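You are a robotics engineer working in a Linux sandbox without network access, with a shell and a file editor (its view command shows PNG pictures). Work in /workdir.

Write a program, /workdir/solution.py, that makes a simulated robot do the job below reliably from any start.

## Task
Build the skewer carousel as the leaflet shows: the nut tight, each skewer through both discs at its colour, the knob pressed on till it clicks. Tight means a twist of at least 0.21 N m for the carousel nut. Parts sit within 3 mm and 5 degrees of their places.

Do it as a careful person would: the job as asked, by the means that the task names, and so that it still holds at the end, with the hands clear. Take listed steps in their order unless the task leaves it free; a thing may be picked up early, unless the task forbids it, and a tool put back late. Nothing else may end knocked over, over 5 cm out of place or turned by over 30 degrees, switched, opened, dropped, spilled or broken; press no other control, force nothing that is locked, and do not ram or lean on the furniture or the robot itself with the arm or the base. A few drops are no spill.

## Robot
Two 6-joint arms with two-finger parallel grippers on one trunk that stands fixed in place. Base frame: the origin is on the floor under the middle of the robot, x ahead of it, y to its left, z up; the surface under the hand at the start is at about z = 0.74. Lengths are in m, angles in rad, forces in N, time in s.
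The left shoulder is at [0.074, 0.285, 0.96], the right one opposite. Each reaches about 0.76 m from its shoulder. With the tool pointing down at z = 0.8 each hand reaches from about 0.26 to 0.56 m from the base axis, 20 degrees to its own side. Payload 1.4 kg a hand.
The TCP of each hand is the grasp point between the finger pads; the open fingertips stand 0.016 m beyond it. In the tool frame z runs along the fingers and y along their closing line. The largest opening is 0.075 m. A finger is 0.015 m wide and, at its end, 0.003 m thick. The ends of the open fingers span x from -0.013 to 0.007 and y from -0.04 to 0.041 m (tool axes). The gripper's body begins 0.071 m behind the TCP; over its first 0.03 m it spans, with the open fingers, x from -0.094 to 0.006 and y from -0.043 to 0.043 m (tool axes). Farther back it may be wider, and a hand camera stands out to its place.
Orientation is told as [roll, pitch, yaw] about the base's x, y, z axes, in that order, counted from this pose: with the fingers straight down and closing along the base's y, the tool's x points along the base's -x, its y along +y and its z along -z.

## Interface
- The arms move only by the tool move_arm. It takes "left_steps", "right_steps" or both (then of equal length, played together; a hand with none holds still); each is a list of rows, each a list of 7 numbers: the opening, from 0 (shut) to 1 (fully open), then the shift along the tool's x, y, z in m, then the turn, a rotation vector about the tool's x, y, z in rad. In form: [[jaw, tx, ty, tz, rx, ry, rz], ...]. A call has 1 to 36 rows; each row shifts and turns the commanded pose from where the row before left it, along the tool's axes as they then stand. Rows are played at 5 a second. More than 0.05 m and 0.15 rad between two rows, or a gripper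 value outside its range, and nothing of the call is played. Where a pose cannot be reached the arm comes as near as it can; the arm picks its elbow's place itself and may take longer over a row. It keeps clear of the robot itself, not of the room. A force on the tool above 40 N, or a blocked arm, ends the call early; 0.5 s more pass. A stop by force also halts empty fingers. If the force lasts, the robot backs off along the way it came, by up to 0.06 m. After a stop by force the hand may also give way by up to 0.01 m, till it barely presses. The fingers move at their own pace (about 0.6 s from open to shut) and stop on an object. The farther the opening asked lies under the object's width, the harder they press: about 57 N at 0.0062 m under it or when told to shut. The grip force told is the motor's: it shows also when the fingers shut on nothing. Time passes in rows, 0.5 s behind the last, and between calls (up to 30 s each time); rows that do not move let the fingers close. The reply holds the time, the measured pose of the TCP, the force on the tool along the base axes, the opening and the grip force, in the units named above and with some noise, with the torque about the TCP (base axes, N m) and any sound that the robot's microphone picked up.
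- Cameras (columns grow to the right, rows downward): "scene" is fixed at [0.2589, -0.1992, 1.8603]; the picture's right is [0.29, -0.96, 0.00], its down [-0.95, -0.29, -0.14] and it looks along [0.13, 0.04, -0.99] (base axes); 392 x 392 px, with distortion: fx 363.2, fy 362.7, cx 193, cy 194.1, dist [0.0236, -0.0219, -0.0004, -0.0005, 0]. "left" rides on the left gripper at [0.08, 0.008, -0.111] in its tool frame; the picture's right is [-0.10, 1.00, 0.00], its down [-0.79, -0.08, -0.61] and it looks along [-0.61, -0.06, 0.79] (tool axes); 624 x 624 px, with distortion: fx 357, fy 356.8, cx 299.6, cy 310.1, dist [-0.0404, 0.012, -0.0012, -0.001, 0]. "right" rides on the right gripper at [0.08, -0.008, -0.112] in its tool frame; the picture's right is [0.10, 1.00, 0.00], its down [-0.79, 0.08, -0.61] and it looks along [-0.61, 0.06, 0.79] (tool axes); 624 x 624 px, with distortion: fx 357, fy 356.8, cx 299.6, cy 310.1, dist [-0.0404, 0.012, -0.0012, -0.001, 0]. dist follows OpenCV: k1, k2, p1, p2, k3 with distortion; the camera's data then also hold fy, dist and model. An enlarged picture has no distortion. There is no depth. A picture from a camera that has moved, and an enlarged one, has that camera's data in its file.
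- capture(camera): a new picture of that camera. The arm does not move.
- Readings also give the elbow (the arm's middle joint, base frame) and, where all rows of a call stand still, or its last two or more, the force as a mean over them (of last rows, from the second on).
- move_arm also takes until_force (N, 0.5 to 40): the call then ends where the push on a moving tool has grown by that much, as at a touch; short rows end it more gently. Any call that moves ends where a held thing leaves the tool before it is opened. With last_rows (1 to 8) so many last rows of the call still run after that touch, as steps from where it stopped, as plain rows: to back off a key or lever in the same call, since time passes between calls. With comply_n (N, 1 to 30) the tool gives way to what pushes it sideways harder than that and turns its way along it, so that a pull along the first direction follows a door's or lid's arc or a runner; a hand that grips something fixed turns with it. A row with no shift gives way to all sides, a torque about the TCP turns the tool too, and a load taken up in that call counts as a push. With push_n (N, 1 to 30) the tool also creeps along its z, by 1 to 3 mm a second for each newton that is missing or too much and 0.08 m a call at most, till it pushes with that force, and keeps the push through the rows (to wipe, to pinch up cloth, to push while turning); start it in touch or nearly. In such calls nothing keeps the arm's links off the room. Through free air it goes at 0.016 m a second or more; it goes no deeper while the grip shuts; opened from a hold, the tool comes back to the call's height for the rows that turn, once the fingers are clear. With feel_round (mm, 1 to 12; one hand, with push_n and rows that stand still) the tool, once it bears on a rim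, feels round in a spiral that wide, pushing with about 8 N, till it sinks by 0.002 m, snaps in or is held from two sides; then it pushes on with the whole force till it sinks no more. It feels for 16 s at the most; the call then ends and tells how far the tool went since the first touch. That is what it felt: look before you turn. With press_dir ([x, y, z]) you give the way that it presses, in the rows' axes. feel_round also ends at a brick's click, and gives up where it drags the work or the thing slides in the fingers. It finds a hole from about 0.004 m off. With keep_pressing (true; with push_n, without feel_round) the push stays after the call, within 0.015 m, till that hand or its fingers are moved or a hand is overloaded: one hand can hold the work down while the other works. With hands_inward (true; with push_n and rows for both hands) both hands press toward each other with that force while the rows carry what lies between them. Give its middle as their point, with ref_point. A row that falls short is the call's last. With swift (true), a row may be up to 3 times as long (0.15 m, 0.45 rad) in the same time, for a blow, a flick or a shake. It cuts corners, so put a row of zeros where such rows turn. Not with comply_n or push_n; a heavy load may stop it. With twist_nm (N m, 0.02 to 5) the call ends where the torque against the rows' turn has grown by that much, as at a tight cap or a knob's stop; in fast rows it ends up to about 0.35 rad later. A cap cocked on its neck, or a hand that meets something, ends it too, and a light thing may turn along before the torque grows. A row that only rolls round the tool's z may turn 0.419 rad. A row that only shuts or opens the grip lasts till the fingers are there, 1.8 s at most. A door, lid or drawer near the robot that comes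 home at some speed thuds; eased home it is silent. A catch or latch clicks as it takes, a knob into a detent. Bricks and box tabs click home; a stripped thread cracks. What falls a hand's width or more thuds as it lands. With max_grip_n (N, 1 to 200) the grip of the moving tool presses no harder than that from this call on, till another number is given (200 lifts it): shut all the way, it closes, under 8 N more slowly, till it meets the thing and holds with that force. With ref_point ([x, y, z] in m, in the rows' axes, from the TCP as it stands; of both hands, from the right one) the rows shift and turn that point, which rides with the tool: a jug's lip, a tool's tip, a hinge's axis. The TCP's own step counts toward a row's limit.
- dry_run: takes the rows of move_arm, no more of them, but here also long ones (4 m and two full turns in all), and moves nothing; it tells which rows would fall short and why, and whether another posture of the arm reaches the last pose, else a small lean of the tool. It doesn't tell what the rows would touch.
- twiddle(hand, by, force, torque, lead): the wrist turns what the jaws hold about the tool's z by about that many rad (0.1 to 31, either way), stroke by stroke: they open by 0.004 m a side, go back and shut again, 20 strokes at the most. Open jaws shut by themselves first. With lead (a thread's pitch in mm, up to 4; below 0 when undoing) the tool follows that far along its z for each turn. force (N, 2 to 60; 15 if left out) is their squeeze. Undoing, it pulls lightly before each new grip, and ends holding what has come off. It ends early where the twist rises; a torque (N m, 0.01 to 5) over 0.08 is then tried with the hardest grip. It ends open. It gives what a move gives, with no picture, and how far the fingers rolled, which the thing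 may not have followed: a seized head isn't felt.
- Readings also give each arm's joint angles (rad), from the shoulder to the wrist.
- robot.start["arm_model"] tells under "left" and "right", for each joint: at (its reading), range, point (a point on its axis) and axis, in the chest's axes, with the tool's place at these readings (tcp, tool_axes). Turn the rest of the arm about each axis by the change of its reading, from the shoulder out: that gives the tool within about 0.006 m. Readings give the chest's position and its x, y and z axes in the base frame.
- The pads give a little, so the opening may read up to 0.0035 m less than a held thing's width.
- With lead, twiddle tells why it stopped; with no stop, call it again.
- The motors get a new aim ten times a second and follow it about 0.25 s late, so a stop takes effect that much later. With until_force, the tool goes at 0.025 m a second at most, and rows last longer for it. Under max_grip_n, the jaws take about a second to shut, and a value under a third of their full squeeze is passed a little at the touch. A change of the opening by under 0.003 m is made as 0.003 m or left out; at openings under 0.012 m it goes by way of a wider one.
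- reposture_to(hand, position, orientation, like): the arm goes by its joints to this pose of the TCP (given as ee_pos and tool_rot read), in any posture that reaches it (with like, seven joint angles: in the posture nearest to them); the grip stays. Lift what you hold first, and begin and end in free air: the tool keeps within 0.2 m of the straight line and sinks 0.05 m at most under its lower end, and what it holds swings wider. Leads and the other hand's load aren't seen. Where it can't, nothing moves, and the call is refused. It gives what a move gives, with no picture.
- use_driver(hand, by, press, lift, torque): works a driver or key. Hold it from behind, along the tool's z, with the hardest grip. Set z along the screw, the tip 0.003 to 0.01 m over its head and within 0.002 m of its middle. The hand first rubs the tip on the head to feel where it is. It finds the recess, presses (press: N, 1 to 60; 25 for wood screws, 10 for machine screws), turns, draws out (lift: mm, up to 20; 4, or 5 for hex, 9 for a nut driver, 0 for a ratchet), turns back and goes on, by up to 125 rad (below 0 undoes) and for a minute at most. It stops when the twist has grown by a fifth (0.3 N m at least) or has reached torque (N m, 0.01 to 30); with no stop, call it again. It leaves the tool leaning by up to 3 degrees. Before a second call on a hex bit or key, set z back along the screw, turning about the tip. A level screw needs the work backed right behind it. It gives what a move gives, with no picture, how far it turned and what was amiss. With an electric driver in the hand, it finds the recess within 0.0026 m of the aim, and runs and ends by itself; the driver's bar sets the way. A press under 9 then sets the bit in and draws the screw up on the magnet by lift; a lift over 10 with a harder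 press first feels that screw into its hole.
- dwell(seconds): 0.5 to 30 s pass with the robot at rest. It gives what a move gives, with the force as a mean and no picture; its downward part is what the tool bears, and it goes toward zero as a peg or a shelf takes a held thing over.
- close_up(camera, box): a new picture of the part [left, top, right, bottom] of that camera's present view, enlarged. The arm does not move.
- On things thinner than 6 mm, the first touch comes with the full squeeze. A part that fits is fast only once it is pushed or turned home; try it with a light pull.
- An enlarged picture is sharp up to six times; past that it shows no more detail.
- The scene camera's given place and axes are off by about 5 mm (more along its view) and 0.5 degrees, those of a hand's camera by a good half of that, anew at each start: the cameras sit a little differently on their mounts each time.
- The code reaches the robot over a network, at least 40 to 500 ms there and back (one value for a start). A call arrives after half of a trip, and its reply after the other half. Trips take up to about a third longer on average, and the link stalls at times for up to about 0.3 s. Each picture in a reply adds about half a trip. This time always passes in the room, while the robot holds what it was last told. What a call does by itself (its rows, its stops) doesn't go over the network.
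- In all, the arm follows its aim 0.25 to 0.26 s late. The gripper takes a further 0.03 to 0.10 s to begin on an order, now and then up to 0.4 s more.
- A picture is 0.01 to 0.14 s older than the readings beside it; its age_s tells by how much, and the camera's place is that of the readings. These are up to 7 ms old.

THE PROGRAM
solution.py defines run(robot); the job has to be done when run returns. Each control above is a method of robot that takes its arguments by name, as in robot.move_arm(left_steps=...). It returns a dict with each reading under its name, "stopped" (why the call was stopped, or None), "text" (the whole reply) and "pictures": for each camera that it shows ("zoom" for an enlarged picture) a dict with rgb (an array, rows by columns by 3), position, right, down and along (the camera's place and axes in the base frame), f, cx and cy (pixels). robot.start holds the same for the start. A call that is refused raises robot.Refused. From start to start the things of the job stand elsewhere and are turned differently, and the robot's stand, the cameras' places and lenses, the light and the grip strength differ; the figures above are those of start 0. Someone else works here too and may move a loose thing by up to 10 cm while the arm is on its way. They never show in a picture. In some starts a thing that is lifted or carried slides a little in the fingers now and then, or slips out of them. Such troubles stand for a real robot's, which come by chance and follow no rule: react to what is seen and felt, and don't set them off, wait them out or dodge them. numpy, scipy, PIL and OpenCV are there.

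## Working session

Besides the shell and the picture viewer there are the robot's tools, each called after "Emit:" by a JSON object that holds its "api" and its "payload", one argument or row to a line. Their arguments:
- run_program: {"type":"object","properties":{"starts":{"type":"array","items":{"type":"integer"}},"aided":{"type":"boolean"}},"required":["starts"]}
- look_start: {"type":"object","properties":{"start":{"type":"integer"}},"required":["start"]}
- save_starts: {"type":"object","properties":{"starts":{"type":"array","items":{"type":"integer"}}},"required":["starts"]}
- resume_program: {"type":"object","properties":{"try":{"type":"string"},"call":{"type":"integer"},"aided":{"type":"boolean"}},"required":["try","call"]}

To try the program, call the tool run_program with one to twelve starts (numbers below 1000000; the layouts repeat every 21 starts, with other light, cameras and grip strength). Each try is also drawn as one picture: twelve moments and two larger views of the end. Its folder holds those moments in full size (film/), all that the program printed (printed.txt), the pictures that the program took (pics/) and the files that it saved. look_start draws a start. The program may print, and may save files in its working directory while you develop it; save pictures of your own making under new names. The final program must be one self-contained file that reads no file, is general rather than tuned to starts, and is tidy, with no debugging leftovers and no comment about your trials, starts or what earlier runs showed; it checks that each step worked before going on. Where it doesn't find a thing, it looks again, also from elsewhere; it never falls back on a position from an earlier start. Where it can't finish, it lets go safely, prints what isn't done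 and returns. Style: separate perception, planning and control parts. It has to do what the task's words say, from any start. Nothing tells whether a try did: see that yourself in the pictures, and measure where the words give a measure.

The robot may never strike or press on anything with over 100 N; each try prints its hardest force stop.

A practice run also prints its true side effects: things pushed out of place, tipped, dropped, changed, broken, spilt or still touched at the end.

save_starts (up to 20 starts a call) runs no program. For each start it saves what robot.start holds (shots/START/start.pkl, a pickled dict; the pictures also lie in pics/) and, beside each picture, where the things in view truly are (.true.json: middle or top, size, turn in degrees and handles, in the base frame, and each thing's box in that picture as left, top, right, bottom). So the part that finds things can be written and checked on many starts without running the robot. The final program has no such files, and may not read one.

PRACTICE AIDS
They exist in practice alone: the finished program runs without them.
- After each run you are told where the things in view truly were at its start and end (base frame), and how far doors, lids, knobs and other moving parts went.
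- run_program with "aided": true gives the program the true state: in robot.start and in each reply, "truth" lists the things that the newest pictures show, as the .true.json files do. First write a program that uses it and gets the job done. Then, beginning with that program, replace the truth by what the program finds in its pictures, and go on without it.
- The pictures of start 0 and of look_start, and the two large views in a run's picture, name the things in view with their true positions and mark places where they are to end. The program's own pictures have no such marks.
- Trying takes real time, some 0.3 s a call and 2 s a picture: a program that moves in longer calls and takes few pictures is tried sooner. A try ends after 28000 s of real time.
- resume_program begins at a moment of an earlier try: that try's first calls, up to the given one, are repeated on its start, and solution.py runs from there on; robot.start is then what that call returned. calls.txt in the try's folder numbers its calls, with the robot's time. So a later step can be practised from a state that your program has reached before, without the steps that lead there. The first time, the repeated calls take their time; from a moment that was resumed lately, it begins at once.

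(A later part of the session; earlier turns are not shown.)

```bash
cd /workdir; cat src/g_eyes.py src/b_arm.py src/d_parts.py
```

```text
# ======================================================================================
# Perception: looking at things with the hands' cameras
# ======================================================================================

class Eyes:
    """Takes pictures and keeps the map up to date from them."""

    SEEN, CONFIRMED = 0.42, 0.35

    def __init__(self, robot, world):
        self.robot, self.world = robot, world

    def picture(self, hand, points=None, slack=0.0):
        """An enlarged picture of these points (base frame), or of the camera's whole view."""
        view = hand.calibration.view
        low, high = np.zeros(2), view.size
        if points is not None:
            X = apply(inverse(hand.camera), points)
            pixels = view.project(np.vstack([X + aside for aside in ring(slack, 0, 4)]))
            low, high = np.clip([pixels.min(0), pixels.max(0)], 0, view.size)
            width = np.clip((high - low).max() + 16, view.size[0] / 6, view.size.min())
            low = np.clip((low + high - width) / 2, 0, view.size - width)
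            high = low + width
        reply = self.robot.close_up(camera=hand.side, box=[int(v) for v in (*low, *high)])
        picture = Picture(reply['pictures']['zoom'])
        picture.truth = reply.get('truth', [])  # DEBUG
        picture.side, picture.sense, picture.opening = hand.side, hand.sense, hand.reading('finger_gap')
        picture.q = hand.linkage.joints(picture.camera @ inverse(hand.calibration.mount))
        picture.load = [] if hand.load is None else [(hand.load.shape, hand.hold)]
        picture.partner = hand.partner.solids()
        return picture

    def glance(self, hand):
        """A picture of the camera's whole view, with the hand and its load masked."""
        picture = self.picture(hand)
        covers = [block.corners for block in hand_blocks(picture.opening)]
        covers += [] if hand.load is None else [apply(hand.hold, hand.load.points)]
        for corners in covers:
            pixels = picture.project(apply(inverse(hand.calibration.lens), corners)).clip(-3000, 3000)
            cv2.fillConvexPoly(picture.clear, cv2.convexHull(np.int32(pixels)), 0)
        picture.clear = cv2.erode(picture.clear, np.ones((17, 17)), borderType=cv2.BORDER_CONSTANT, borderValue=0)
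        return picture

    def camera(self, picture):
        return self.world.calibrations[picture.side].camera(picture.q, picture.sense)[0]

    def screens(self, picture, shape, T, skip=None):
        """What may stand between the camera and a shape at pose T (camera frame)."""
        tool, back = inverse(self.world.calibrations[picture.side].lens), inverse(self.camera(picture))
        found = [(block, tool) for block in hand_blocks(picture.opening)]
        found += [(load, tool @ hold) for load, hold in picture.load if load is not shape]
        sight = apply(T, UP * shape.height / 2)
        for body, P in self.world.bodies(skip) + picture.partner:
            if isinstance(body, Block):
                found += [(body, back @ P)] * bool(apply(P, body.corners)[:, 2].max() > BOARD + 0.01)
                continue
            middle = apply(back @ P, body.middle)
            nearest = sight * np.clip(middle @ sight / (sight @ sight), 0, 1)
            if norm(middle - nearest) < sum(math.hypot(s.radius, s.height / 2) for s in (shape, body.shape)):
                found.append((body.shape, back @ P))
        return found

    def fits(self, pictures, shape, poses, slack, information, skip=None, tries=3):
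        """Fits of a shape near these poses (base frame), best first."""
        guesses = inverse(self.camera(pictures[0])) @ np.array(poses)
        return search_shape(pictures, shape, guesses, slack, information,
                            self.screens(pictures[0], shape, guesses[0], skip), tries)

    def share(self, picture, material, X):
        """How much of these points (camera frame) has the material's hue."""
        sample = self.world.calibrations[picture.side].view.tones(1.0).reshape(-1, 3)[::7]
        return materials(picture.tones_at(X), sample)[material].mean()

    def check_fingers(self, hand):
        """Finds where the camera sits from the hand's own fingers."""
        shape = finger_shape(hand.reading('finger_gap'))
        picture = self.picture(hand, apply(hand.pose, np.vstack(shape.lines)))
        fit = search_shape([picture], shape, [inverse(hand.calibration.lens)], 8 * MM, spread(4 * MM, 0.4 * DEG))[0]
        if fit.score > self.SEEN:
            self.world.learn_seat(hand.side, fit)
            self.world.solve()

    def note(self, thing, picture, fit):
        thing.sightings.append(Sighting(picture, fit, thing.shape))
        self.world.solve()

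    def pictures_of(self, hand, part, T, slack, detail):
        pictures = [self.picture(hand, apply(T, part.points), slack)]
        return pictures + ([self.picture(hand, apply(T, detail), slack / 2)] if len(detail) else [])

    def look(self, hand, thing, slack=6 * MM, detail=()):
        """Looks at a thing, and closer at the points of detail; tells whether it is where the map has it."""
        pictures = self.pictures_of(hand, thing.part, thing.T, slack, detail)
        fit = self.fits(pictures, thing.shape, [thing.T], slack, spread(10 * MM, 3 * DEG, 5 * DEG), thing, 2)[0]
        debug(self, pictures, thing.shape, fit, 'look ' + thing.part.name)  # DEBUG
        if fit.score > self.CONFIRMED:
            self.note(thing, pictures[0], fit)
        return fit.score > self.CONFIRMED

    def look_at_load(self, hand):
        """Finds how the held part sits in the fingers; tells whether it was seen."""
        part, back = hand.load, inverse(hand.calibration.lens)
        pictures = self.pictures_of(hand, part, hand.pose @ hand.hold, 5 * MM, part.detail)
        screens = self.screens(pictures[0], part.shape, back @ hand.hold)
        pad = inverse(hand.hold) @ pose(p=PAD)
        firm = carry(pad).T @ np.diag(np.array([1.2 * MM, 0.6 * MM, 1.2 * MM, DEG, 2 * DEG, DEG]) ** -2) @ carry(pad)
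        fit = fit_shape(pictures, part.shape, back @ hand.hold, firm, screens, (20, 12, 6, 3))
        swivels = [back @ pose(rot_y(a * DEG), PAD) @ inverse(pad) for a in (0, 4, -4, 9, -9, 16, -16, 25, -25)]
        slid = search_shape(pictures, part.shape, swivels, 10 * MM, firm / 5, screens, 4)[0]
        fit = slid if slid.score > fit.score + 0.06 else fit
        debug(self, pictures, part.shape, fit, ('slid ' if fit is slid else 'load ') + part.name, difference(hand.hold, hand.calibration.lens @ fit.T))  # DEBUG
        if fit.score > self.CONFIRMED:
            hand.hold = hand.calibration.lens @ fit.T
        return fit.score > self.CONFIRMED

    def look_at_rider(self, hand, foot, part, place, rise):
        """The pose on the foot of a part that should be at a place or up to rise above it; None if unseen."""
        T, shape = self.world.as_seen(foot) @ place, part.shown
        points = part.points[part.points[:, 2] > shape.height - 0.065]
        picture = self.picture(hand, np.vstack([apply(P, points) for P in (T, shift(z=rise) @ T)]), 3 * MM)
        T = inverse(self.camera(picture)) @ T
        screens = [s for s in self.screens(picture, shape, T @ shift(z=rise / 2)) if s[0] is not part.shape]
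        information = spread([0.7 * MM, 0.7 * MM, 3 * MM], DEG, 3 * DEG)
        fit = max((fit_shape([picture], shape, T @ shift(z=z), information, screens, (16, 10, 6, 3))
                   for z in np.arange(0, rise + MM, 2.5 * MM)), key=lambda f: f.merit)
        debug(self, [picture], shape, fit, 'rider ' + part.name, difference(T, fit.T))  # DEBUG
        return place @ inverse(T) @ fit.T if fit.score > self.CONFIRMED else None

    def recognise(self, picture, thing, poses, slack):
        """Fits of a thing's round edges near any of these poses, best first and no two alike."""
        tilt = 4 * DEG if len(poses) == 1 else 12 * DEG
        found = []
        for fit in self.fits([picture], thing.shape.plain(), poses, slack, spread(10 * MM, tilt), thing,
                             min(24, 1 + len(poses))):
            if all(gap(fit.T, other.T) > 4 * MM or fit.T[:3, 2] @ other.T[:3, 2] < 0.99 for other in found):
                found.append(fit)
        return found

    def turned(self, thing, views):
        """Fits of the thing's whole shape, given (picture, fit of its round edges) for some views."""
        shape, marks = thing.shape, thing.shape.marks()
        views = [(picture, fit.T, self.screens(picture, shape, fit.T, thing)) for picture, fit in views]

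        def match(yaw):
            return sum(fit_shape([picture], marks, T @ pose(rot_z(yaw)), spread(0.3 * MM, 0.3 * DEG, 1.5 * DEG),
                                 screens, (5,)).score for picture, T, screens in views)

        def redness(yaw):
            rings = ring(HOLE_CIRCLE + 7 * MM, 4.4 * MM + (BLACK_DISC.seat if thing.part is FOOT else 0), 4)
            return sum(self.share(picture, 'red', apply(T @ pose(rot_z(yaw)), rings)) for picture, T, _ in views)

        yaw = max(np.arange(-45, 45, 3) * DEG, key=match) if thing.part.square else 0.0
        if any(part is BLACK_DISC for part, _ in thing.bodies()):
            yaw = max((yaw, wrap(yaw + QUARTER / 2, QUARTER)), key=redness)
        return [fit_shape([picture], shape, T @ pose(rot_z(yaw)), spread(10 * MM, 3 * DEG), screens, (6, 4, 3))
                for picture, T, screens in views]

    def believable(self, thing, views):
        """Whether the fits show a thing of the right hue that rests on something and is not yet in the map."""
        part = thing.part
        poses = [self.camera(picture) @ fit.T for picture, fit in views]
        lowest = np.mean([apply(T, part.points)[:, 2].min() for T in poses])
        hue = 1.0 if part.material in ('black', 'steel') else np.mean(
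            [self.share(picture, part.material, apply(fit.T, part.flesh)) for picture, fit in views])
        print('   believe low %.0f hue %.2f apart %.1f %.1f' % ((lowest - TABLE) / MM, hue, gap(*poses) / MM, math.acos(min(1, poses[0][:3, 2] @ poses[1][:3, 2])) / DEG))  # DEBUG
        return (min(fit.score for _, fit in views) > self.SEEN and hue > 0.4 and -0.015 < lowest - TABLE < 0.035
                and self.world.distance(apply(poses[0], part.core), fixtures=False) > 2 * MM)


# ======================================================================================
# The arm's kinematics
# ======================================================================================

def about(axis, angles):
    """Rotation matrices about a base axis (0, 1 or 2), one for each angle."""
    R = np.zeros(np.shape(angles) + (3, 3))
    i, j = (axis + 1) % 3, (axis + 2) % 3
    R[..., axis, axis] = 1
    R[..., i, i] = R[..., j, j] = np.cos(angles)
    R[..., j, i], R[..., i, j] = np.sin(angles), -np.sin(angles)
    return R


class Linkage:
    """Closed-form kinematics. Joints: swing, shoulder, elbow, wrist pitch, wrist swing, roll."""

    def __init__(self, start, side):
        model = start['arm_model'][side]
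        point = np.array(model['point']) + start['chest position']
        upper, fore, hinge = point[3] - point[1], point[4] - point[3], unit(model['axis'][5])
        wrist = point[5] + hinge * np.dot(point[4] - point[5], hinge)
        self.base = np.r_[point[0, :2], point[1, 2]]
        self.shoulder, self.upper, self.fore = norm(point[1] - self.base), norm(upper), norm(fore)
        self.crank = model['at'][3] - math.acos(np.dot(unit(upper), unit(fore)))
        self.neck = norm(wrist - point[4])
        self.reach = np.array(model['tool_axes']) @ (np.add(model['tcp'], start['chest position']) - wrist)
        ranges = np.array(model['range'])
        self.limits = np.array([(-2.0, 2.0), ranges[1], (self.crank + 0.2, ranges[3, 1]), ranges[4],
                                (-1.3, 1.3), ranges[6]])

    def joints(self, T):
        """Joint angles for one or many tool poses; NaN beyond the arm's length."""
        R = T[..., :3, :3]
        wrist = T[..., :3, 3] - R @ self.reach - self.base
        swing = np.arctan2(wrist[..., 1], wrist[..., 0])
        local = about(2, -swing) @ R @ FINGERS_DOWN
        pitch = np.arctan2(local[..., 0, 2], local[..., 2, 2])
        out = np.hypot(wrist[..., 0], wrist[..., 1]) + self.neck * np.sin(pitch) - self.shoulder
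        up = wrist[..., 2] + self.neck * np.cos(pitch)
        a, b, d = self.upper, self.fore, np.hypot(out, up)
        with np.errstate(invalid='ignore'):
            shoulder = np.arctan2(out, up) - np.arccos((a * a + d * d - b * b) / (2 * a * d))
            elbow = np.arccos((d * d - a * a - b * b) / (2 * a * b)) + self.crank
        return np.stack([swing, shoulder, elbow, pitch + math.pi - shoulder - elbow,
                         -np.arcsin(np.clip(local[..., 1, 2], -1, 1)),
                         np.arctan2(local[..., 1, 0], local[..., 1, 1])], -1)

    def frames(self, q):
        """Tool pose, and a point on each joint's axis with that axis, for one or many sets of angles."""
        q = np.asarray(q, float)
        plane = about(2, q[..., 0])
        shoulder = self.base + self.shoulder * plane[..., 0]
        elbow = shoulder + self.upper * (plane @ about(1, q[..., 1]))[..., 2]
        knuckle = elbow + self.fore * (plane @ about(1, q[..., 1] + q[..., 2] - self.crank))[..., 2]
        pitched = plane @ about(1, q[..., 1:4].sum(-1) - math.pi)
        wrist = knuckle - self.neck * pitched[..., 2]
        swung = pitched @ about(0, q[..., 4])
        T = np.zeros(q.shape[:-1] + (4, 4))
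        T[..., :3, :3] = swung @ about(2, q[..., 5]) @ FINGERS_DOWN
        T[..., :3, 3], T[..., 3, 3] = wrist + T[..., :3, :3] @ self.reach, 1
        points = np.stack([self.base + 0 * wrist, shoulder, elbow, knuckle, wrist, wrist], -2)
        axes = np.stack([plane[..., 2]] + 3 * [plane[..., 1]] + [pitched[..., 0], swung[..., 2]], -2)
        return T, points, axes

    def tool(self, q):
        return self.frames(q)[0]

    def margin(self, q):
        """How far the angles stay from the joints' ends; negative where they cannot be taken."""
        room = np.minimum(q - self.limits[:, 0], self.limits[:, 1] - q).min(-1)
        return np.nan_to_num(room, nan=-1.0)


# ======================================================================================
# The things of the job (millimetres; origin under the middle, square holes along x and y)
# ======================================================================================

TABLE = 0.74
BOARD = TABLE + 8 * MM
HOLE_CIRCLE = 56 * MM
QUARTER = math.pi / 2


class Part:
    """rings: (inner radius, outer radius, bottom, top) of what it is made of. band: radius, bottom and top
    of the wall that the fingers take. seat: its height on the foot. detail: bottom and top of a slender
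    stretch that is worth a picture of its own. turns: the poses in which it looks and fits the same.
    shown: as much of its shape as can be counted on to show where it stands."""

    def __init__(self, name, material, shape, rings, band, seat=0.0, detail=(), reversible=False):
        self.name, self.material, self.shape, self.seat = name, material, shape, seat * MM
        self.shown = shape
        self.rings, self.band = np.array(rings) * MM, np.array(band) * MM
        self.square, self.flat = bool(shape.lines or shape.bar), shape.radius > 0.05
        self.middle = np.array([0, 0, shape.height / 2])
        self.points = np.vstack([ring(r, z, 4 + int(400 * r)) for inner, outer, low, high in self.rings
                                 for r in np.arange(outer, inner + 0.1 * outer, -0.025)
                                 for z in np.linspace(low, high, 2 + int((high - low) / 0.015))])
        _, radius, bottom, top = max(self.rings, key=lambda row: row[1])
        self.core = UP * (bottom + top) / 2
        self.flesh = np.vstack([ring(0.6 * radius, bottom + share * (top - bottom), 8) for share in (0.25, 0.75)])
        self.detail = np.array([p for z in detail for p in ring(12 * MM, z * MM, 4)])
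        flips = [np.eye(4)] + [pose(rot_x(math.pi), 2 * self.middle)] * reversible
        self.turns = np.array([pose(rot_z(a * DEG)) @ flip for flip in flips
                               for a in range(0, 360, 90 if self.square else 15)])

    def distance(self, points):
        """Distance of points, given in the part's frame, from its surface."""
        rho, z = np.hypot(points[..., 0], points[..., 1]), points[..., 2]
        return np.min([corner_distance(np.maximum(rho - outer, inner - rho if inner else -1),
                                       np.maximum(z - top, bottom - z))
                       for inner, outer, bottom, top in self.rings], 0)


def box(xs, ys, zs):
    return Block(list(itertools.product(xs, ys, zs)))


def slab(length, width, height):
    return box((-length / 2, length / 2), (-width / 2, width / 2), (0, height))


def corner_distance(a, b):
    return np.hypot(np.maximum(a, 0), np.maximum(b, 0)) + np.minimum(np.maximum(a, b), 0)


def square(z, half=7.0):
    corners = [(half, half, z), (-half, half, z), (-half, -half, z), (half, -half, z)]
    return [(corners[i], corners[i - 1]) for i in range(4)]


def eight_holes(z, radius):
    return [(x, y, z, radius) for x, y, _ in ring(HOLE_CIRCLE / MM, 0, 8)]


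def sleeve(name, material, radius, height, seat):
    shape = Shape([(0, 0, ''), (radius, 0, 'es'), (radius, height, 'e'), (0, height, '')],
                  square(height) + square(0))
    return Part(name, material, shape, [(0, radius, 0, height)], (radius, 0, height), seat, reversible=True)


def disc(name, material, spots, seat):
    shape = Shape([(0, 0, ''), (70, 0, 'e'), (70, 4, 'e'), (16, 4, 'es'), (16, 20, 'e'), (0, 20, '')],
                  square(20), spots)
    return Part(name, material, shape, [(0, 70, 0, 4), (0, 16, 0, 20)], (16, 4, 20), seat)


def skewer(colour):
    head = [(2, 99.6, ''), (6.6, 99.6, 'e'), (7.5, 100.5, 'cs'), (7.5, 120.2, 'c'), (5.7, 122, 'e'), (0, 122, '')]
    part = Part(colour + ' skewer', colour, Shape([(0, 0, ''), (0.9, 0, 'es'), (2, 5.7, 's')] + head),
                [(0, 2, 0, 100), (0, 7.5, 100, 122)], (7.5, 100, 122), 32.4, detail=(-8, 16))
    part.shown = Shape([(0, 0, ''), (2, 0, ''), (2, 75, 's')] + head)
    return part


FOOT = Part('foot', 'black',
            Shape([(0, 0, ''), (94, 0, 'e'), (94, 8, 'e'), (90, 12, 'c'), (6.4, 12, ''), (6.4, 153.2, ''),
                   (3.8, 160, 's'), (3.8, 188.3, ''), (2.9, 189.8, 'e'), (0, 189.8, '')],
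                  bar=[(6.75, 12), (6.75, 153.2), (4.1, 159.9)]),
            [(0, 94, 0, 12), (0, 8.5, 0, 158), (0, 4, 0, 190)], (6.75, 8, 153), detail=(135, 192))
PAN = Part('drip pan', 'steel',
           Shape([(0, 0, ''), (71, 0, 'es'), (79.5, 14, ''), (83, 14, 'e'), (83, 16, 'e'), (77.8, 16, 'e'),
                  (69, 3, 'e'), (16, 3, 'es'), (16, 20, 'e'), (0, 20, '')], square(20)),
           [(0, 72, 0, 3), (70, 83, 0, 16), (0, 16, 0, 20)], (16, 3, 20), 12)
SHORT_SPACER = sleeve('short spacer', 'black', 15, 16, 32)
SILVER_DISC = disc('silver disc', 'steel', eight_holes(4, 4.25), 48)
LONG_SPACER = sleeve('long spacer', 'steel', 14, 60, 68)
BLACK_DISC = disc('black disc', 'black', eight_holes(4.4, 3.0) + eight_holes(4.4, 11.6), 128)
COLLAR = sleeve('brass collar', 'brass', 18, 14, 148)
NUT = Part('nut', 'brass',
           Shape([(0, 0, ''), (9, 0, 'es'), (9, 3, ''), (14.1, 4.4, 'c'), (14.9, 5.2, 'cs'), (14.9, 13.8, 'c'),
                  (14.1, 15, 'e'), (0, 15, '')], spots=[(0, 0, 15, 4.33), (0, 0, 0, 4.33)], rough=0.45),
           [(0, 9, 0, 4), (0, 15, 4, 15)], (15, 2, 15), 162)
KNOB = Part('knob', 'black',
            Shape([(0, 0, ''), (9.6, 0, 'es'), (9.6, 7.2, 'es'), (15.35, 10, 'cs'), (16, 11, 'cs'), (16, 21, 'cs'),
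                   (14.5, 23.3, 'cs'), (11.7, 24, 'c'), (0, 24, '')], spots=[(0, 0, 0, 4.3)]),
            [(0, 9.6, 0, 10), (0, 16, 10, 24)], (16, 9, 23), 181)
SKEWERS = RED_SKEWER, GREEN_SKEWER = skewer('red'), skewer('green')
STACK = [PAN, SHORT_SPACER, SILVER_DISC, LONG_SPACER, BLACK_DISC, COLLAR]
LOOK_ALIKES = [(SHORT_SPACER, KNOB), (COLLAR, NUT)]
KIT = [PAN, SILVER_DISC, BLACK_DISC, *4 * SKEWERS, LONG_SPACER, SHORT_SPACER, KNOB, COLLAR, NUT]
STUD_TOP, BAR_TOP, THREAD_TOP, PITCH = FOOT.shape.height, 154 * MM, 169 * MM, 1.25 * MM
UPPER_HOLES, LOWER_HOLES = BLACK_DISC.seat + 4.4 * MM, SILVER_DISC.seat + 4 * MM
RACK_WIDTH, RACK_HEIGHT, RACK_END = 44 * MM, 42 * MM, 32 * MM


# ======================================================================================
# The hand's own shape (millimetres, tool frame)
# ======================================================================================

FULL_OPENING = 0.075
PAD = np.array([2.0, 0.0, 11.0]) * MM
FINGER_SECTIONS = np.array([(16, -7, 2.3), (-11.5, -25.2, 7.1), (-40, -44, 19), (-62, -58, 24)])
FINGER_EDGE = 6.5
GRIPPER_BODY = box((-0.096, 0.008), (-0.045, 0.045), (-0.058, -0.101))
WRIST_AND_CAMERA = [box((-0.08, -0.008), (-0.036, 0.036), (-0.1, -0.2)),
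                    box((-0.01, 0.106), (-0.026, 0.026), (-0.103, -0.14))]


def finger_shape(opening):
    """The edges of the fingers that the hand's camera sees."""
    g, x, lines = opening / 2 / MM, FINGER_EDGE, []
    for s in (1, -1):
        outer = [(x, s * (g + t), z) for z, _, t in FINGER_SECTIONS[:3]]
        inner = [(x, s * g, 16)] + [(back, s * g, z) for z, back, _ in FINGER_SECTIONS[:3:2]]
        lines += [(inner[0], outer[0]), *zip(outer, outer[1:]), *zip(inner, inner[1:])]
    shape = Shape([(0, 0, ''), (0.01, 0, '')], lines)
    shape.radius = 0.02
    return shape


def hand_blocks(opening):
    """The fingers and the gripper's body as solids."""
    g = opening / 2 / MM
    fingers = [[(x, s * y, z + 0.5) for z, back, t in FINGER_SECTIONS for x in (FINGER_EDGE + 0.5, back - 1)
                for y in (g - 0.2, g + t + 0.5)] for s in (1, -1)]
    return [Block(np.array(corners) * MM) for corners in fingers] + [GRIPPER_BODY]


def arm_solids(linkage, q, opening):
    """Hand and forearm as (solid, pose)."""
    T, joints, _ = linkage.frames(q)
    corners = np.array(list(itertools.product((-0.035, 0.035), repeat=3)))
    links = [Block(np.vstack([a + corners, b + corners]) - T[:3, 3]) for a, b in zip(joints[2:4], joints[3:5])]
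    return [(block, T) for block in hand_blocks(opening) + WRIST_AND_CAMERA] + [(link, pose(p=T[:3, 3])) for link in links]


def hand_balls(opening):
    """Centres and radii of balls that fill the hand; those of the fingertips come first."""
    g, balls = opening / 2 / MM, []
    for z in (14.9, 10, 5, 0, -6, -13, -21, -30, -40, -52, -62):
        back, t = (np.interp(-z, -FINGER_SECTIONS[:, 0], FINGER_SECTIONS[:, i]) for i in (1, 2))
        r = min(t / 2, 7)
        for x in np.linspace(FINGER_EDGE - r, back + r, 2 + int((FINGER_EDGE - back) / (4 + 1.2 * r))):
            balls += [(x, s * y, z, r) for s in (1, -1) for y in {g + r, g + t - r}]
    balls += [(x, y, z, 8) for x in np.linspace(-87, -1, 7) for y in np.linspace(-36, 36, 6) for z in (-78, -96)]
    balls += [(-44, 0, z, 33) for z in (-115, -140)] + [(x, 0, -123, 12) for x in range(0, 80, 14)]
    balls += [(88, y, -121, 18) for y in (-8, 8)]
    balls = np.array(balls) * MM
    return balls[:, :3], balls[:, 3]
```

```bash
cd /workdir; cat src/c_fit.py src/a_geometry.py
```

```text
# ======================================================================================
# Perception: outlines of shapes, and fitting them to pictures
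# ======================================================================================

class Shape:
    """A body of revolution about z, with further edges.

    profile: (radius, height, flags) rows from the bottom up; 'e' marks a circular edge, 'c' a circle that
    shows only as part of the contour, 's' a wall (up to the next row) whose silhouette shows.
    lines: straight edges. spots: level circles (x, y, z, radius). bar: a square bar, as (half width,
    height) rows. rough: how far the edges stray from all this. covers: other shapes, each with its pose on this one, that only hide.
    """

    def __init__(self, profile, lines=(), spots=(), bar=(), rough=0.0):
        rows = [(r * MM, z * MM, flags) for r, z, flags in profile]
        pairs = list(zip(rows, rows[1:]))
        self.circles = [(0, 0, z, r) for r, z, flags in rows if 'e' in flags]
        self.circles += [tuple(np.array(s) * MM) for s in spots]
        self.walls = [(a[0], a[1], b[0], b[1]) for a, b in pairs if 's' in a[2]]
        self.skin = np.array([(a[0], a[1], b[0], b[1]) for a, b in pairs])
        self.bends = [(a, b, c) for a, b, c in zip(rows, rows[1:], rows[2:]) if 'c' in b[2]]
        self.lines = [np.array(l, float) * MM for l in lines]
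        self.bar = [(w * MM, z * MM) for w, z in bar]
        self.rough, self.covers = rough * MM, []
        self.radius = max(r for r, _, _ in rows)
        self.height = max(z for _, z, _ in rows)

    def plain(self):
        """This shape without the edges that depend on how it is turned about its axis."""
        bare = copy.copy(self)
        bare.circles, bare.lines, bare.bar = [c for c in self.circles if c[0] == c[1] == 0], [], []
        return bare

    def marks(self):
        """Only the edges that show how this shape is turned about its axis."""
        marks = copy.copy(self)
        marks.circles, marks.walls, marks.bends = [c for c in self.circles if c[0] or c[1]], [], []
        return marks

    def topped(self, other, height, spots=False):
        """This shape with another one set on its axis at that height."""
        both, h = copy.copy(self), height
        both.circles = self.circles + [(x, y, z + h, r) for x, y, z, r in other.circles if spots or x == y == 0]
        both.walls = self.walls + [(r0, z0 + h, r1, z1 + h) for r0, z0, r1, z1 in other.walls]
        both.skin = np.vstack([self.skin, other.skin + [0, h, 0, h]])
        both.bends = self.bends + [[(r, z + h, f) for r, z, f in bend] for bend in other.bends]
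        both.height = max(self.height, other.height + h)
        return both

    def segments(self, eye):
        """Straight edges and silhouettes as seen from eye."""
        found = list(self.lines)
        rho, towards = math.hypot(eye[0], eye[1]), heading(eye)
        for r0, z0, r1, z1 in self.walls:
            r_at_eye = r0 + (r1 - r0) * (eye[2] - z0) / (z1 - z0)
            if abs(r_at_eye) < rho:
                for side in (-1, 1):
                    a = towards + side * math.acos(r_at_eye / rho)
                    c, s = math.cos(a), math.sin(a)
                    found.append(np.array([[r0 * c, r0 * s, z0], [r1 * c, r1 * s, z1]]))
        for (w0, z0), (w1, z1) in zip(self.bar, self.bar[1:]):
            w_at_eye = w0 + (w1 - w0) * (eye[2] - z0) / (z1 - z0)
            for sx, sy in ((1, 1), (-1, 1), (-1, -1), (1, -1)):
                if max(sx * eye[0], sy * eye[1]) > w_at_eye:
                    found.append(np.array([[sx * w0, sy * w0, z0], [sx * w1, sy * w1, z1]]))
                nx, ny = (sx + sy) / 2, (sy - sx) / 2
                if nx * eye[0] + ny * eye[1] > w_at_eye:
                    found.append(np.array([[sx * w1, sy * w1, z1], [sy * w1, -sx * w1, z1]]))
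        return found

    def outline(self, eye, spacing):
        """Points on all edges, and their tangents."""
        points, tangents = [np.zeros((0, 3))], [np.zeros((0, 3))]
        for x, y, z, r in self.circles:
            a = np.linspace(0, 2 * math.pi, max(10, int(2 * math.pi * r / spacing)), endpoint=False)
            points.append(np.stack([x + r * np.cos(a), y + r * np.sin(a), z + 0 * a], 1))
            tangents.append(np.stack([-np.sin(a), np.cos(a), 0 * a], 1))
        for (r0, z0, _), (r, z, _), (r1, z1, _) in self.bends:
            a = np.linspace(0, 2 * math.pi, max(10, int(2 * math.pi * r / spacing)), endpoint=False)
            out, above = eye[0] * np.cos(a) + eye[1] * np.sin(a) - r, eye[2] - z
            a = a[((z - z0) * out > (r - r0) * above) != ((z1 - z) * out > (r1 - r) * above)]
            points.append(np.stack([r * np.cos(a), r * np.sin(a), z + 0 * a], 1))
            tangents.append(np.stack([-np.sin(a), np.cos(a), 0 * a], 1))
        for a, b in self.segments(eye):
            n = max(2, int(norm(b - a) / spacing))
            points.append(a + (b - a) * ((np.arange(n) + 0.75) / (n + 0.5))[:, None])
            tangents.append(np.tile(unit(b - a), (n, 1)))
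        return np.concatenate(points), np.concatenate(tangents)

    def hides(self, points, eye):
        """Which of the points the body hides from eye."""
        ray = eye - points
        length = norm(ray, axis=1)[:, None]
        ray = ray / length
        x, y, z = (points[:, i:i + 1] for i in range(3))
        dx, dy, dz = (ray[:, i:i + 1] for i in range(3))
        r0, z0, r1, z1 = self.skin.T
        level = np.abs(z1 - z0) < 1e-7
        slope = (r1 - r0) / np.where(level, 1, z1 - z0)
        r = r0 + slope * (z - z0)
        a, b = dx * dx + dy * dy - (slope * dz) ** 2, x * dx + y * dy - r * slope * dz
        c = x * x + y * y - r * r
        with np.errstate(invalid='ignore', divide='ignore'):
            t = (z0 - z) / dz
            reach = np.hypot(x + t * dx, y + t * dy)
            hit = level & (t > MM) & (t < length) & ((reach - r0) * (reach - r1) < 0)
            for sign in (-1, 1):
                t = (-b + sign * np.sqrt(b * b - a * c)) / a
                hit |= ~level & (t > MM) & (t < length) & ((z + t * dz - z0) * (z + t * dz - z1) < 0)
        hit = hit.any(1)
        for shape, T in self.covers:
            hit |= shape.hides(apply(inverse(T), points), apply(inverse(T), eye))
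        return hit


class Block:
    """A convex body given by its corners."""

    def __init__(self, corners):
        self.corners = np.array(corners, float)
        self.planes = np.unique(ConvexHull(self.corners).equations.round(7), axis=0)

    def distance(self, points):
        return (points @ self.planes[:, :3].T + self.planes[:, 3]).max(-1)

    def hides(self, points, eye):
        start = points @ self.planes[:, :3].T + self.planes[:, 3]
        rate = (eye - points) @ self.planes[:, :3].T
        t = -start / np.where(np.abs(rate) < 1e-12, 1e-12, rate)
        enter = np.where(rate < 0, t, 0).max(1)
        leave = np.where(rate < 0, 1, t).min(1)
        return enter < leave


class Picture:
    """An undistorted picture with its pinhole camera, and the camera's pose as the robot reads it."""

    def __init__(self, data):
        self.rgb = data['rgb']
        self.f, self.centre = float(data['f']), np.array([data['cx'], data['cy']], float)
        u, _, v = np.linalg.svd(np.array([data['right'], data['down'], data['along']], float).T)
        self.camera = pose(u @ v, data['position'])
        self.size = np.array(self.rgb.shape[1::-1])
        self.matrix = np.array([[self.f, 0, self.centre[0]], [0, self.f, self.centre[1]], [0, 0, 1]])
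        self.clear = np.ones(self.rgb.shape[:2], np.uint8)
        self._tones = {}

    def tones(self, blur):
        """The picture on a logarithmic scale, so that edges in shade count as edges in light do."""
        if blur not in self._tones:
            smooth = cv2.GaussianBlur(self.rgb.astype(np.float32), (0, 0), blur)
            self._tones[blur] = np.log(smooth + 16)
        return self._tones[blur]

    def project(self, X):
        X = np.asarray(X, float)
        return X[..., :2] / np.maximum(X[..., 2:], 1e-6) * self.f + self.centre

    def ray(self, pixel):
        xy = (np.asarray(pixel, float) - self.centre) / self.f
        return unit(np.concatenate([xy, np.ones_like(xy[..., :1])], -1))

    def inside(self, pixels, margin=0):
        return ((pixels >= margin) & (pixels <= self.size - 1 - margin)).all(-1)

    def tones_at(self, X):
        pixels = np.float32(self.project(X)).reshape(1, -1, 2)
        return cv2.remap(self.tones(2.0), pixels, None, cv2.INTER_LINEAR, borderMode=cv2.BORDER_REPLICATE)[0]


def hidden(X, screens):
    """Which camera-frame points lie behind one of the screens, given as (body, pose in the camera)."""
    covered = np.zeros(len(X), bool)
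    for body, T in screens:
        back = inverse(T)
        covered |= body.hides(apply(back, X), back[:3, 3])
    return covered


class Outline:
    """The visible edge points of a shape at pose T (camera frame) in a picture."""

    def __init__(self, picture, shape, T, screens=(), pitch=7.0):
        eye = inverse(T)[:3, 3]
        distance = norm(eye - [0, 0, shape.height / 2])
        self.coarse = max(1.0, round(2 * shape.rough * picture.f / distance) / 2)
        P, D = shape.outline(eye, pitch * distance / picture.f)
        X = apply(T, P)
        keep = (X[:, 2] > 0.02) & picture.inside(picture.project(X), 4)
        keep[keep] = ~(shape.hides(P[keep], eye) | hidden(X[keep], screens))
        self.points, X, D = P[keep], X[keep], D[keep] @ T[:3, :3].T
        self.pixels = picture.project(X)
        slant = X[:, :2] / X[:, 2:]
        along = D[:, :2] - slant * D[:, 2:]
        self.weight = np.clip(norm(along, axis=1), 0.15, 1.0)
        self.tangent = unit(along)
        self.normal = self.tangent[:, ::-1] * [-1, 1]
        rate = np.c_[self.normal, -(self.normal * slant).sum(1)] * (picture.f / X[:, 2:]) @ T[:3, :3]
        self.jacobian = np.c_[rate, np.cross(self.points, rate)]

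    def responses(self, picture, reach):
        """Offsets along the normals, and how clearly the picture has an edge at each of them."""
        stride, reach = max(self.coarse, reach / 16), max(reach, 3 * self.coarse)
        steps = np.arange(-int(reach / stride) - 2, int(reach / stride) + 3) * stride
        tones = picture.tones(round(max(1.0, 0.8 * stride), 1))
        lanes = []
        for lane in np.array([-2.5, 0.0, 2.5]) * self.coarse:
            at = (self.pixels + lane * self.tangent)[:, None] + steps[:, None] * self.normal[:, None]
            lanes.append(cv2.remap(tones, at.astype(np.float32), None, cv2.INTER_LINEAR,
                                   borderMode=cv2.BORDER_REPLICATE))
        mean = sum(lanes) / 3
        across = norm(mean[:, 2:] - mean[:, :-2], axis=2) / (2 * stride)
        along = norm(lanes[2] - lanes[0], axis=2)[:, 1:-1] / (5 * self.coarse)
        low, mid, high = across[:, :-2], across[:, 1:-1], across[:, 2:]
        peak = (mid >= low) & (mid > high)
        offsets = steps[2:-2] + stride * np.where(peak, (high - low) / (2 * (2 * mid - low - high) + 1e-9), 0)
        grain = 2.5 * np.median(along) + 0.004 / stride
        clarity = peak * mid ** 2 / (mid ** 2 + grain ** 2 + (3 * along[:, 1:-1]) ** 2)
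        return offsets, clarity ** 2


class Fit:
    """A fitted pose (camera frame), its covariance, and as its score the share of the outline that lies on
    edges (less where these all run one way). The merit also counts how long that outline is."""

    def __init__(self, T, score, covariance=None, length=0.0):
        self.T, self.score, self.covariance = T, score, covariance
        self.merit = score * length ** 0.4


def spread(shift_sigma, tilt_sigma, yaw_sigma=None):
    """Information matrix of a guess with these uncertainties, in the shape's own axes."""
    shifts = np.broadcast_to(shift_sigma, 3)
    return np.diag(np.r_[shifts, tilt_sigma, tilt_sigma, yaw_sigma or tilt_sigma] ** -2.0)


def fit_shape(pictures, shape, T, information, screens=(), reaches=(12, 6, 3), guess=None):
    """Moves the pose until the shape's outline lies on the edges of pictures taken from one place."""
    guess = T if guess is None else guess
    score, normal = 0.0, information
    for reach in reaches:
        outlines = [(p, Outline(p, shape, T, screens)) for p in pictures]
        outlines = [(o, *o.responses(p, reach)) for p, o in outlines if len(o.points)]
        if sum(len(o.points) for o, _, _ in outlines) < 12:
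            return Fit(T, 0.0)
        J, weight, normals = (np.concatenate([getattr(o, name) for o, _, _ in outlines])
                              for name in ('jacobian', 'weight', 'normal'))
        offsets, clarity = (np.concatenate([o[i] for o in outlines]) for i in (1, 2))
        away, d, coarse = difference(guess, T), np.zeros(6), outlines[0][0].coarse
        for sigma in np.geomspace(max(0.55 * reach, 1.2 * coarse), max(0.2 * reach, 0.9 * coarse), 6):
            miss = offsets - (J @ d)[:, None]
            match = clarity * np.exp(-0.5 * (miss / sigma) ** 2)
            w = weight / (match.sum(1) + 0.15) / (2 * sigma) ** 2
            normal = J.T @ (J * (w * match.sum(1))[:, None]) + information
            d = d + np.linalg.solve(normal, J.T @ (w * (match * miss).sum(1)) - information @ (away + d))
        miss = offsets - (J @ d)[:, None]
        met = (clarity * np.exp(-0.5 * (miss / (1.5 * coarse)) ** 2)).max(1)
        found, due = (np.linalg.det(normals.T * w @ normals + 1e-3 * np.eye(2)) for w in (weight * met, weight))
        score = min(np.average(met, weights=weight), 1.4 * math.sqrt(found / due))
        T = T @ twist(d)
    return Fit(T, score, np.linalg.inv(normal), weight.sum())


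class EdgeMap:
    """A small copy of a picture that tells, for each of several directions, where such edges run."""

    DIRECTIONS = 12

    def __init__(self, picture, scale, reach):
        self.scale, self.reach = scale, int(reach / scale) + 1
        small, clear = self.shrink(picture.tones(1.0)), self.shrink(picture.clear) > 0.99
        gx, gy = (cv2.Scharr(small, -1, *d) / 32 for d in ((1, 0), (0, 1)))
        xx, yy, xy = (gx * gx).sum(2), (gy * gy).sum(2), (gx * gy).sum(2)
        energy = xx + yy
        clarity = clear * energy / (energy + 6 * np.median(energy[clear]) + 0.015 ** 2)
        slope = 0.5 * np.arctan2(2 * xy, xx - yy)
        self.layers = []
        for k in range(self.DIRECTIONS):
            match = (clarity * np.cos(slope - k * math.pi / self.DIRECTIONS) ** 12).astype(np.float32)
            match = cv2.GaussianBlur(cv2.dilate(match, np.ones((2, 2))), (0, 0), 0.8)
            self.layers.append(self.pad(match - 0.5 * cv2.blur(match, (15, 15))))

    def shrink(self, image):
        return cv2.resize(np.float32(image), None, fx=1 / self.scale, fy=1 / self.scale, interpolation=cv2.INTER_AREA)

    def pad(self, layer):
        """A layer in whole hundredths, with a rim for the shifts."""
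        return np.pad(np.int8(np.rint(100 * layer)), (self.reach, self.reach + 2))

    def means(self, layers, pixels, weights=None):
        """Mean of what the layers hold at the pixels, for every shift of them within reach."""
        n, weights = 2 * self.reach + 1, np.ones(len(pixels)) if weights is None else weights
        total = np.zeros((n, n), np.float32)
        for layer, (u, v), w in zip(layers, (pixels / self.scale + 0.5).astype(int), weights):
            total += np.float32(w) * layer[v:v + n, u:u + n]
        return total / max(100 * np.sum(weights), 1e-6)

    def scores(self, outline, balanced=False):
        """How well the outline lies on edges, for every shift; balanced asks for edges both ways."""
        angles = np.arctan2(outline.normal[:, 1], outline.normal[:, 0])
        directions = np.rint(angles / math.pi * self.DIRECTIONS).astype(int) % self.DIRECTIONS
        main = np.cos(2 * angles - np.angle(outline.weight @ np.exp(2j * angles))) > 0
        a, b = (self.means([self.layers[k] for k in directions[group]], outline.pixels[group], outline.weight[group])
                for group in (main, ~main))
        mean = b + (a - b) * (outline.weight @ main / max(outline.weight.sum(), 1e-6))
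        return np.minimum(mean, 1.15 * np.sqrt(a.clip(0) * b.clip(0))) if balanced else mean

    def peaks(self, scores, count):
        """The best scores, each with its shift in the picture."""
        for _ in range(count):
            v, u = np.unravel_index(scores.argmax(), scores.shape)
            yield float(scores[v, u]), (np.array([u, v]) - self.reach) * self.scale
            scores[max(0, v - 4):v + 5, max(0, u - 4):u + 5] = -1


def search_shape(pictures, shape, guesses, slack, information, screens=(), tries=4):
    """Fits of the shape, best first, near the guessed poses; slack is how far aside it may lie."""
    picture = pictures[0]
    middle = np.array([0, 0, shape.height / 2])
    pixels_per_metre = picture.f / norm(apply(guesses[0], middle))
    scale = float(np.clip(pixels_per_metre * shape.radius / 22, 1.5, 4.0))
    edges, starts = EdgeMap(picture, scale, slack * pixels_per_metre), []
    for T in guesses:
        outline = Outline(picture, shape, T, screens, pitch=3.5 * scale)
        if len(outline.points) >= 10:
            at = picture.project(apply(T, middle))
            length = outline.weight.sum() ** 0.4
            starts += [(score * length, pose(turn_onto(picture.ray(at), picture.ray(at + step))) @ T)
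                       for score, step in edges.peaks(edges.scores(outline), 2)]
    starts.sort(key=lambda s: -s[0])
    reaches = (4 * scale, 2.5 * scale, 1.5 * scale + 1, 3)
    fits = [fit_shape(pictures, shape, T, information, screens, reaches) for _, T in starts[:tries]]
    return sorted(fits, key=lambda f: -f.merit) or [Fit(guesses[0], 0.0)]
import copy
import itertools
import math

import cv2
import numpy as np
from scipy.sparse.csgraph import dijkstra
from scipy.spatial import ConvexHull
from scipy.spatial.transform import Rotation

# ======================================================================================
# Geometry: poses are 4 x 4 matrices, lengths are metres, angles are radians
# ======================================================================================

MM = 0.001
DEG = math.pi / 180
UP = np.array([0.0, 0.0, 1.0])
FINGERS_DOWN = np.diag([-1.0, 1.0, -1.0])
norm = np.linalg.norm


def unit(v):
    v = np.asarray(v, float)
    return v / np.maximum(norm(v, axis=-1, keepdims=True), 1e-12)


def turn(vector):
    """Rotation matrix of a rotation vector."""
    return cv2.Rodrigues(np.asarray(vector, float))[0]


def turn_vector(R):
    return Rotation.from_matrix(R).as_rotvec()


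def rot_x(a):
    return turn([a, 0, 0])


def rot_y(a):
    return turn([0, a, 0])


def rot_z(a):
    return turn([0, 0, a])


def turn_onto(a, b):
    """The smallest rotation that takes direction a to direction b."""
    axis = np.cross(a, b)
    return turn(unit(axis) * math.atan2(norm(axis), np.dot(a, b)))


def pose(R=np.eye(3), p=(0, 0, 0)):
    T = np.eye(4)
    T[:3, :3], T[:3, 3] = R, p
    return T


def shift(x=0.0, y=0.0, z=0.0):
    return pose(p=(x, y, z))


def inverse(T):
    return pose(T[:3, :3].T, -T[:3, :3].T @ T[:3, 3])


def apply(T, points):
    return np.asarray(points, float) @ T[:3, :3].T + T[:3, 3]


def twist(d):
    """Pose of a small motion (shift, rotation vector)."""
    return pose(turn(d[3:]), d[:3])


def difference(A, B):
    """Shift and rotation vector that lead from pose A to pose B, in A's axes."""
    D = inverse(A) @ B
    return np.r_[D[:3, 3], turn_vector(D[:3, :3])]


def blend(A, B, share):
    return A @ twist(difference(A, B) * share)


def carry(T):
    """Matrix that tells a small motion of a frame in the axes of a pose T that rides on it."""
    A = np.kron(np.eye(2), T[:3, :3].T)
    A[:3, 3:] = T[:3, :3].T @ np.cross(np.eye(3), T[:3, 3]).T
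    return A


def gap(A, B):
    """Distance between the origins of two poses."""
    return norm(A[..., :3, 3] - B[..., :3, 3], axis=-1)


def ring(radius, z, count):
    a = np.arange(count) * 2 * math.pi / count
    return np.stack([radius * np.cos(a), radius * np.sin(a), z + 0 * a], 1)


def wrap(a, period=2 * math.pi):
    return (a + period / 2) % period - period / 2


def heading(v):
    return math.atan2(v[1], v[0])


def tilt_of(T):
    return math.acos(np.clip(T[2, 2], -1, 1))


def yaw_of(T):
    """Turn about the vertical that is left once the pose's z axis is set upright."""
    return heading((turn_onto(T[:3, 2], UP) @ T[:3, :3])[:, 0])


def upright(p, yaw=0.0):
    return pose(rot_z(yaw), p)


def tool_pose(p, yaw=0.0, lean=0.0):
    """Tool with a level closing line; the fingers lean from straight down toward the heading yaw."""
    return pose(rot_z(yaw) @ rot_y(-lean) @ FINGERS_DOWN, p)
```

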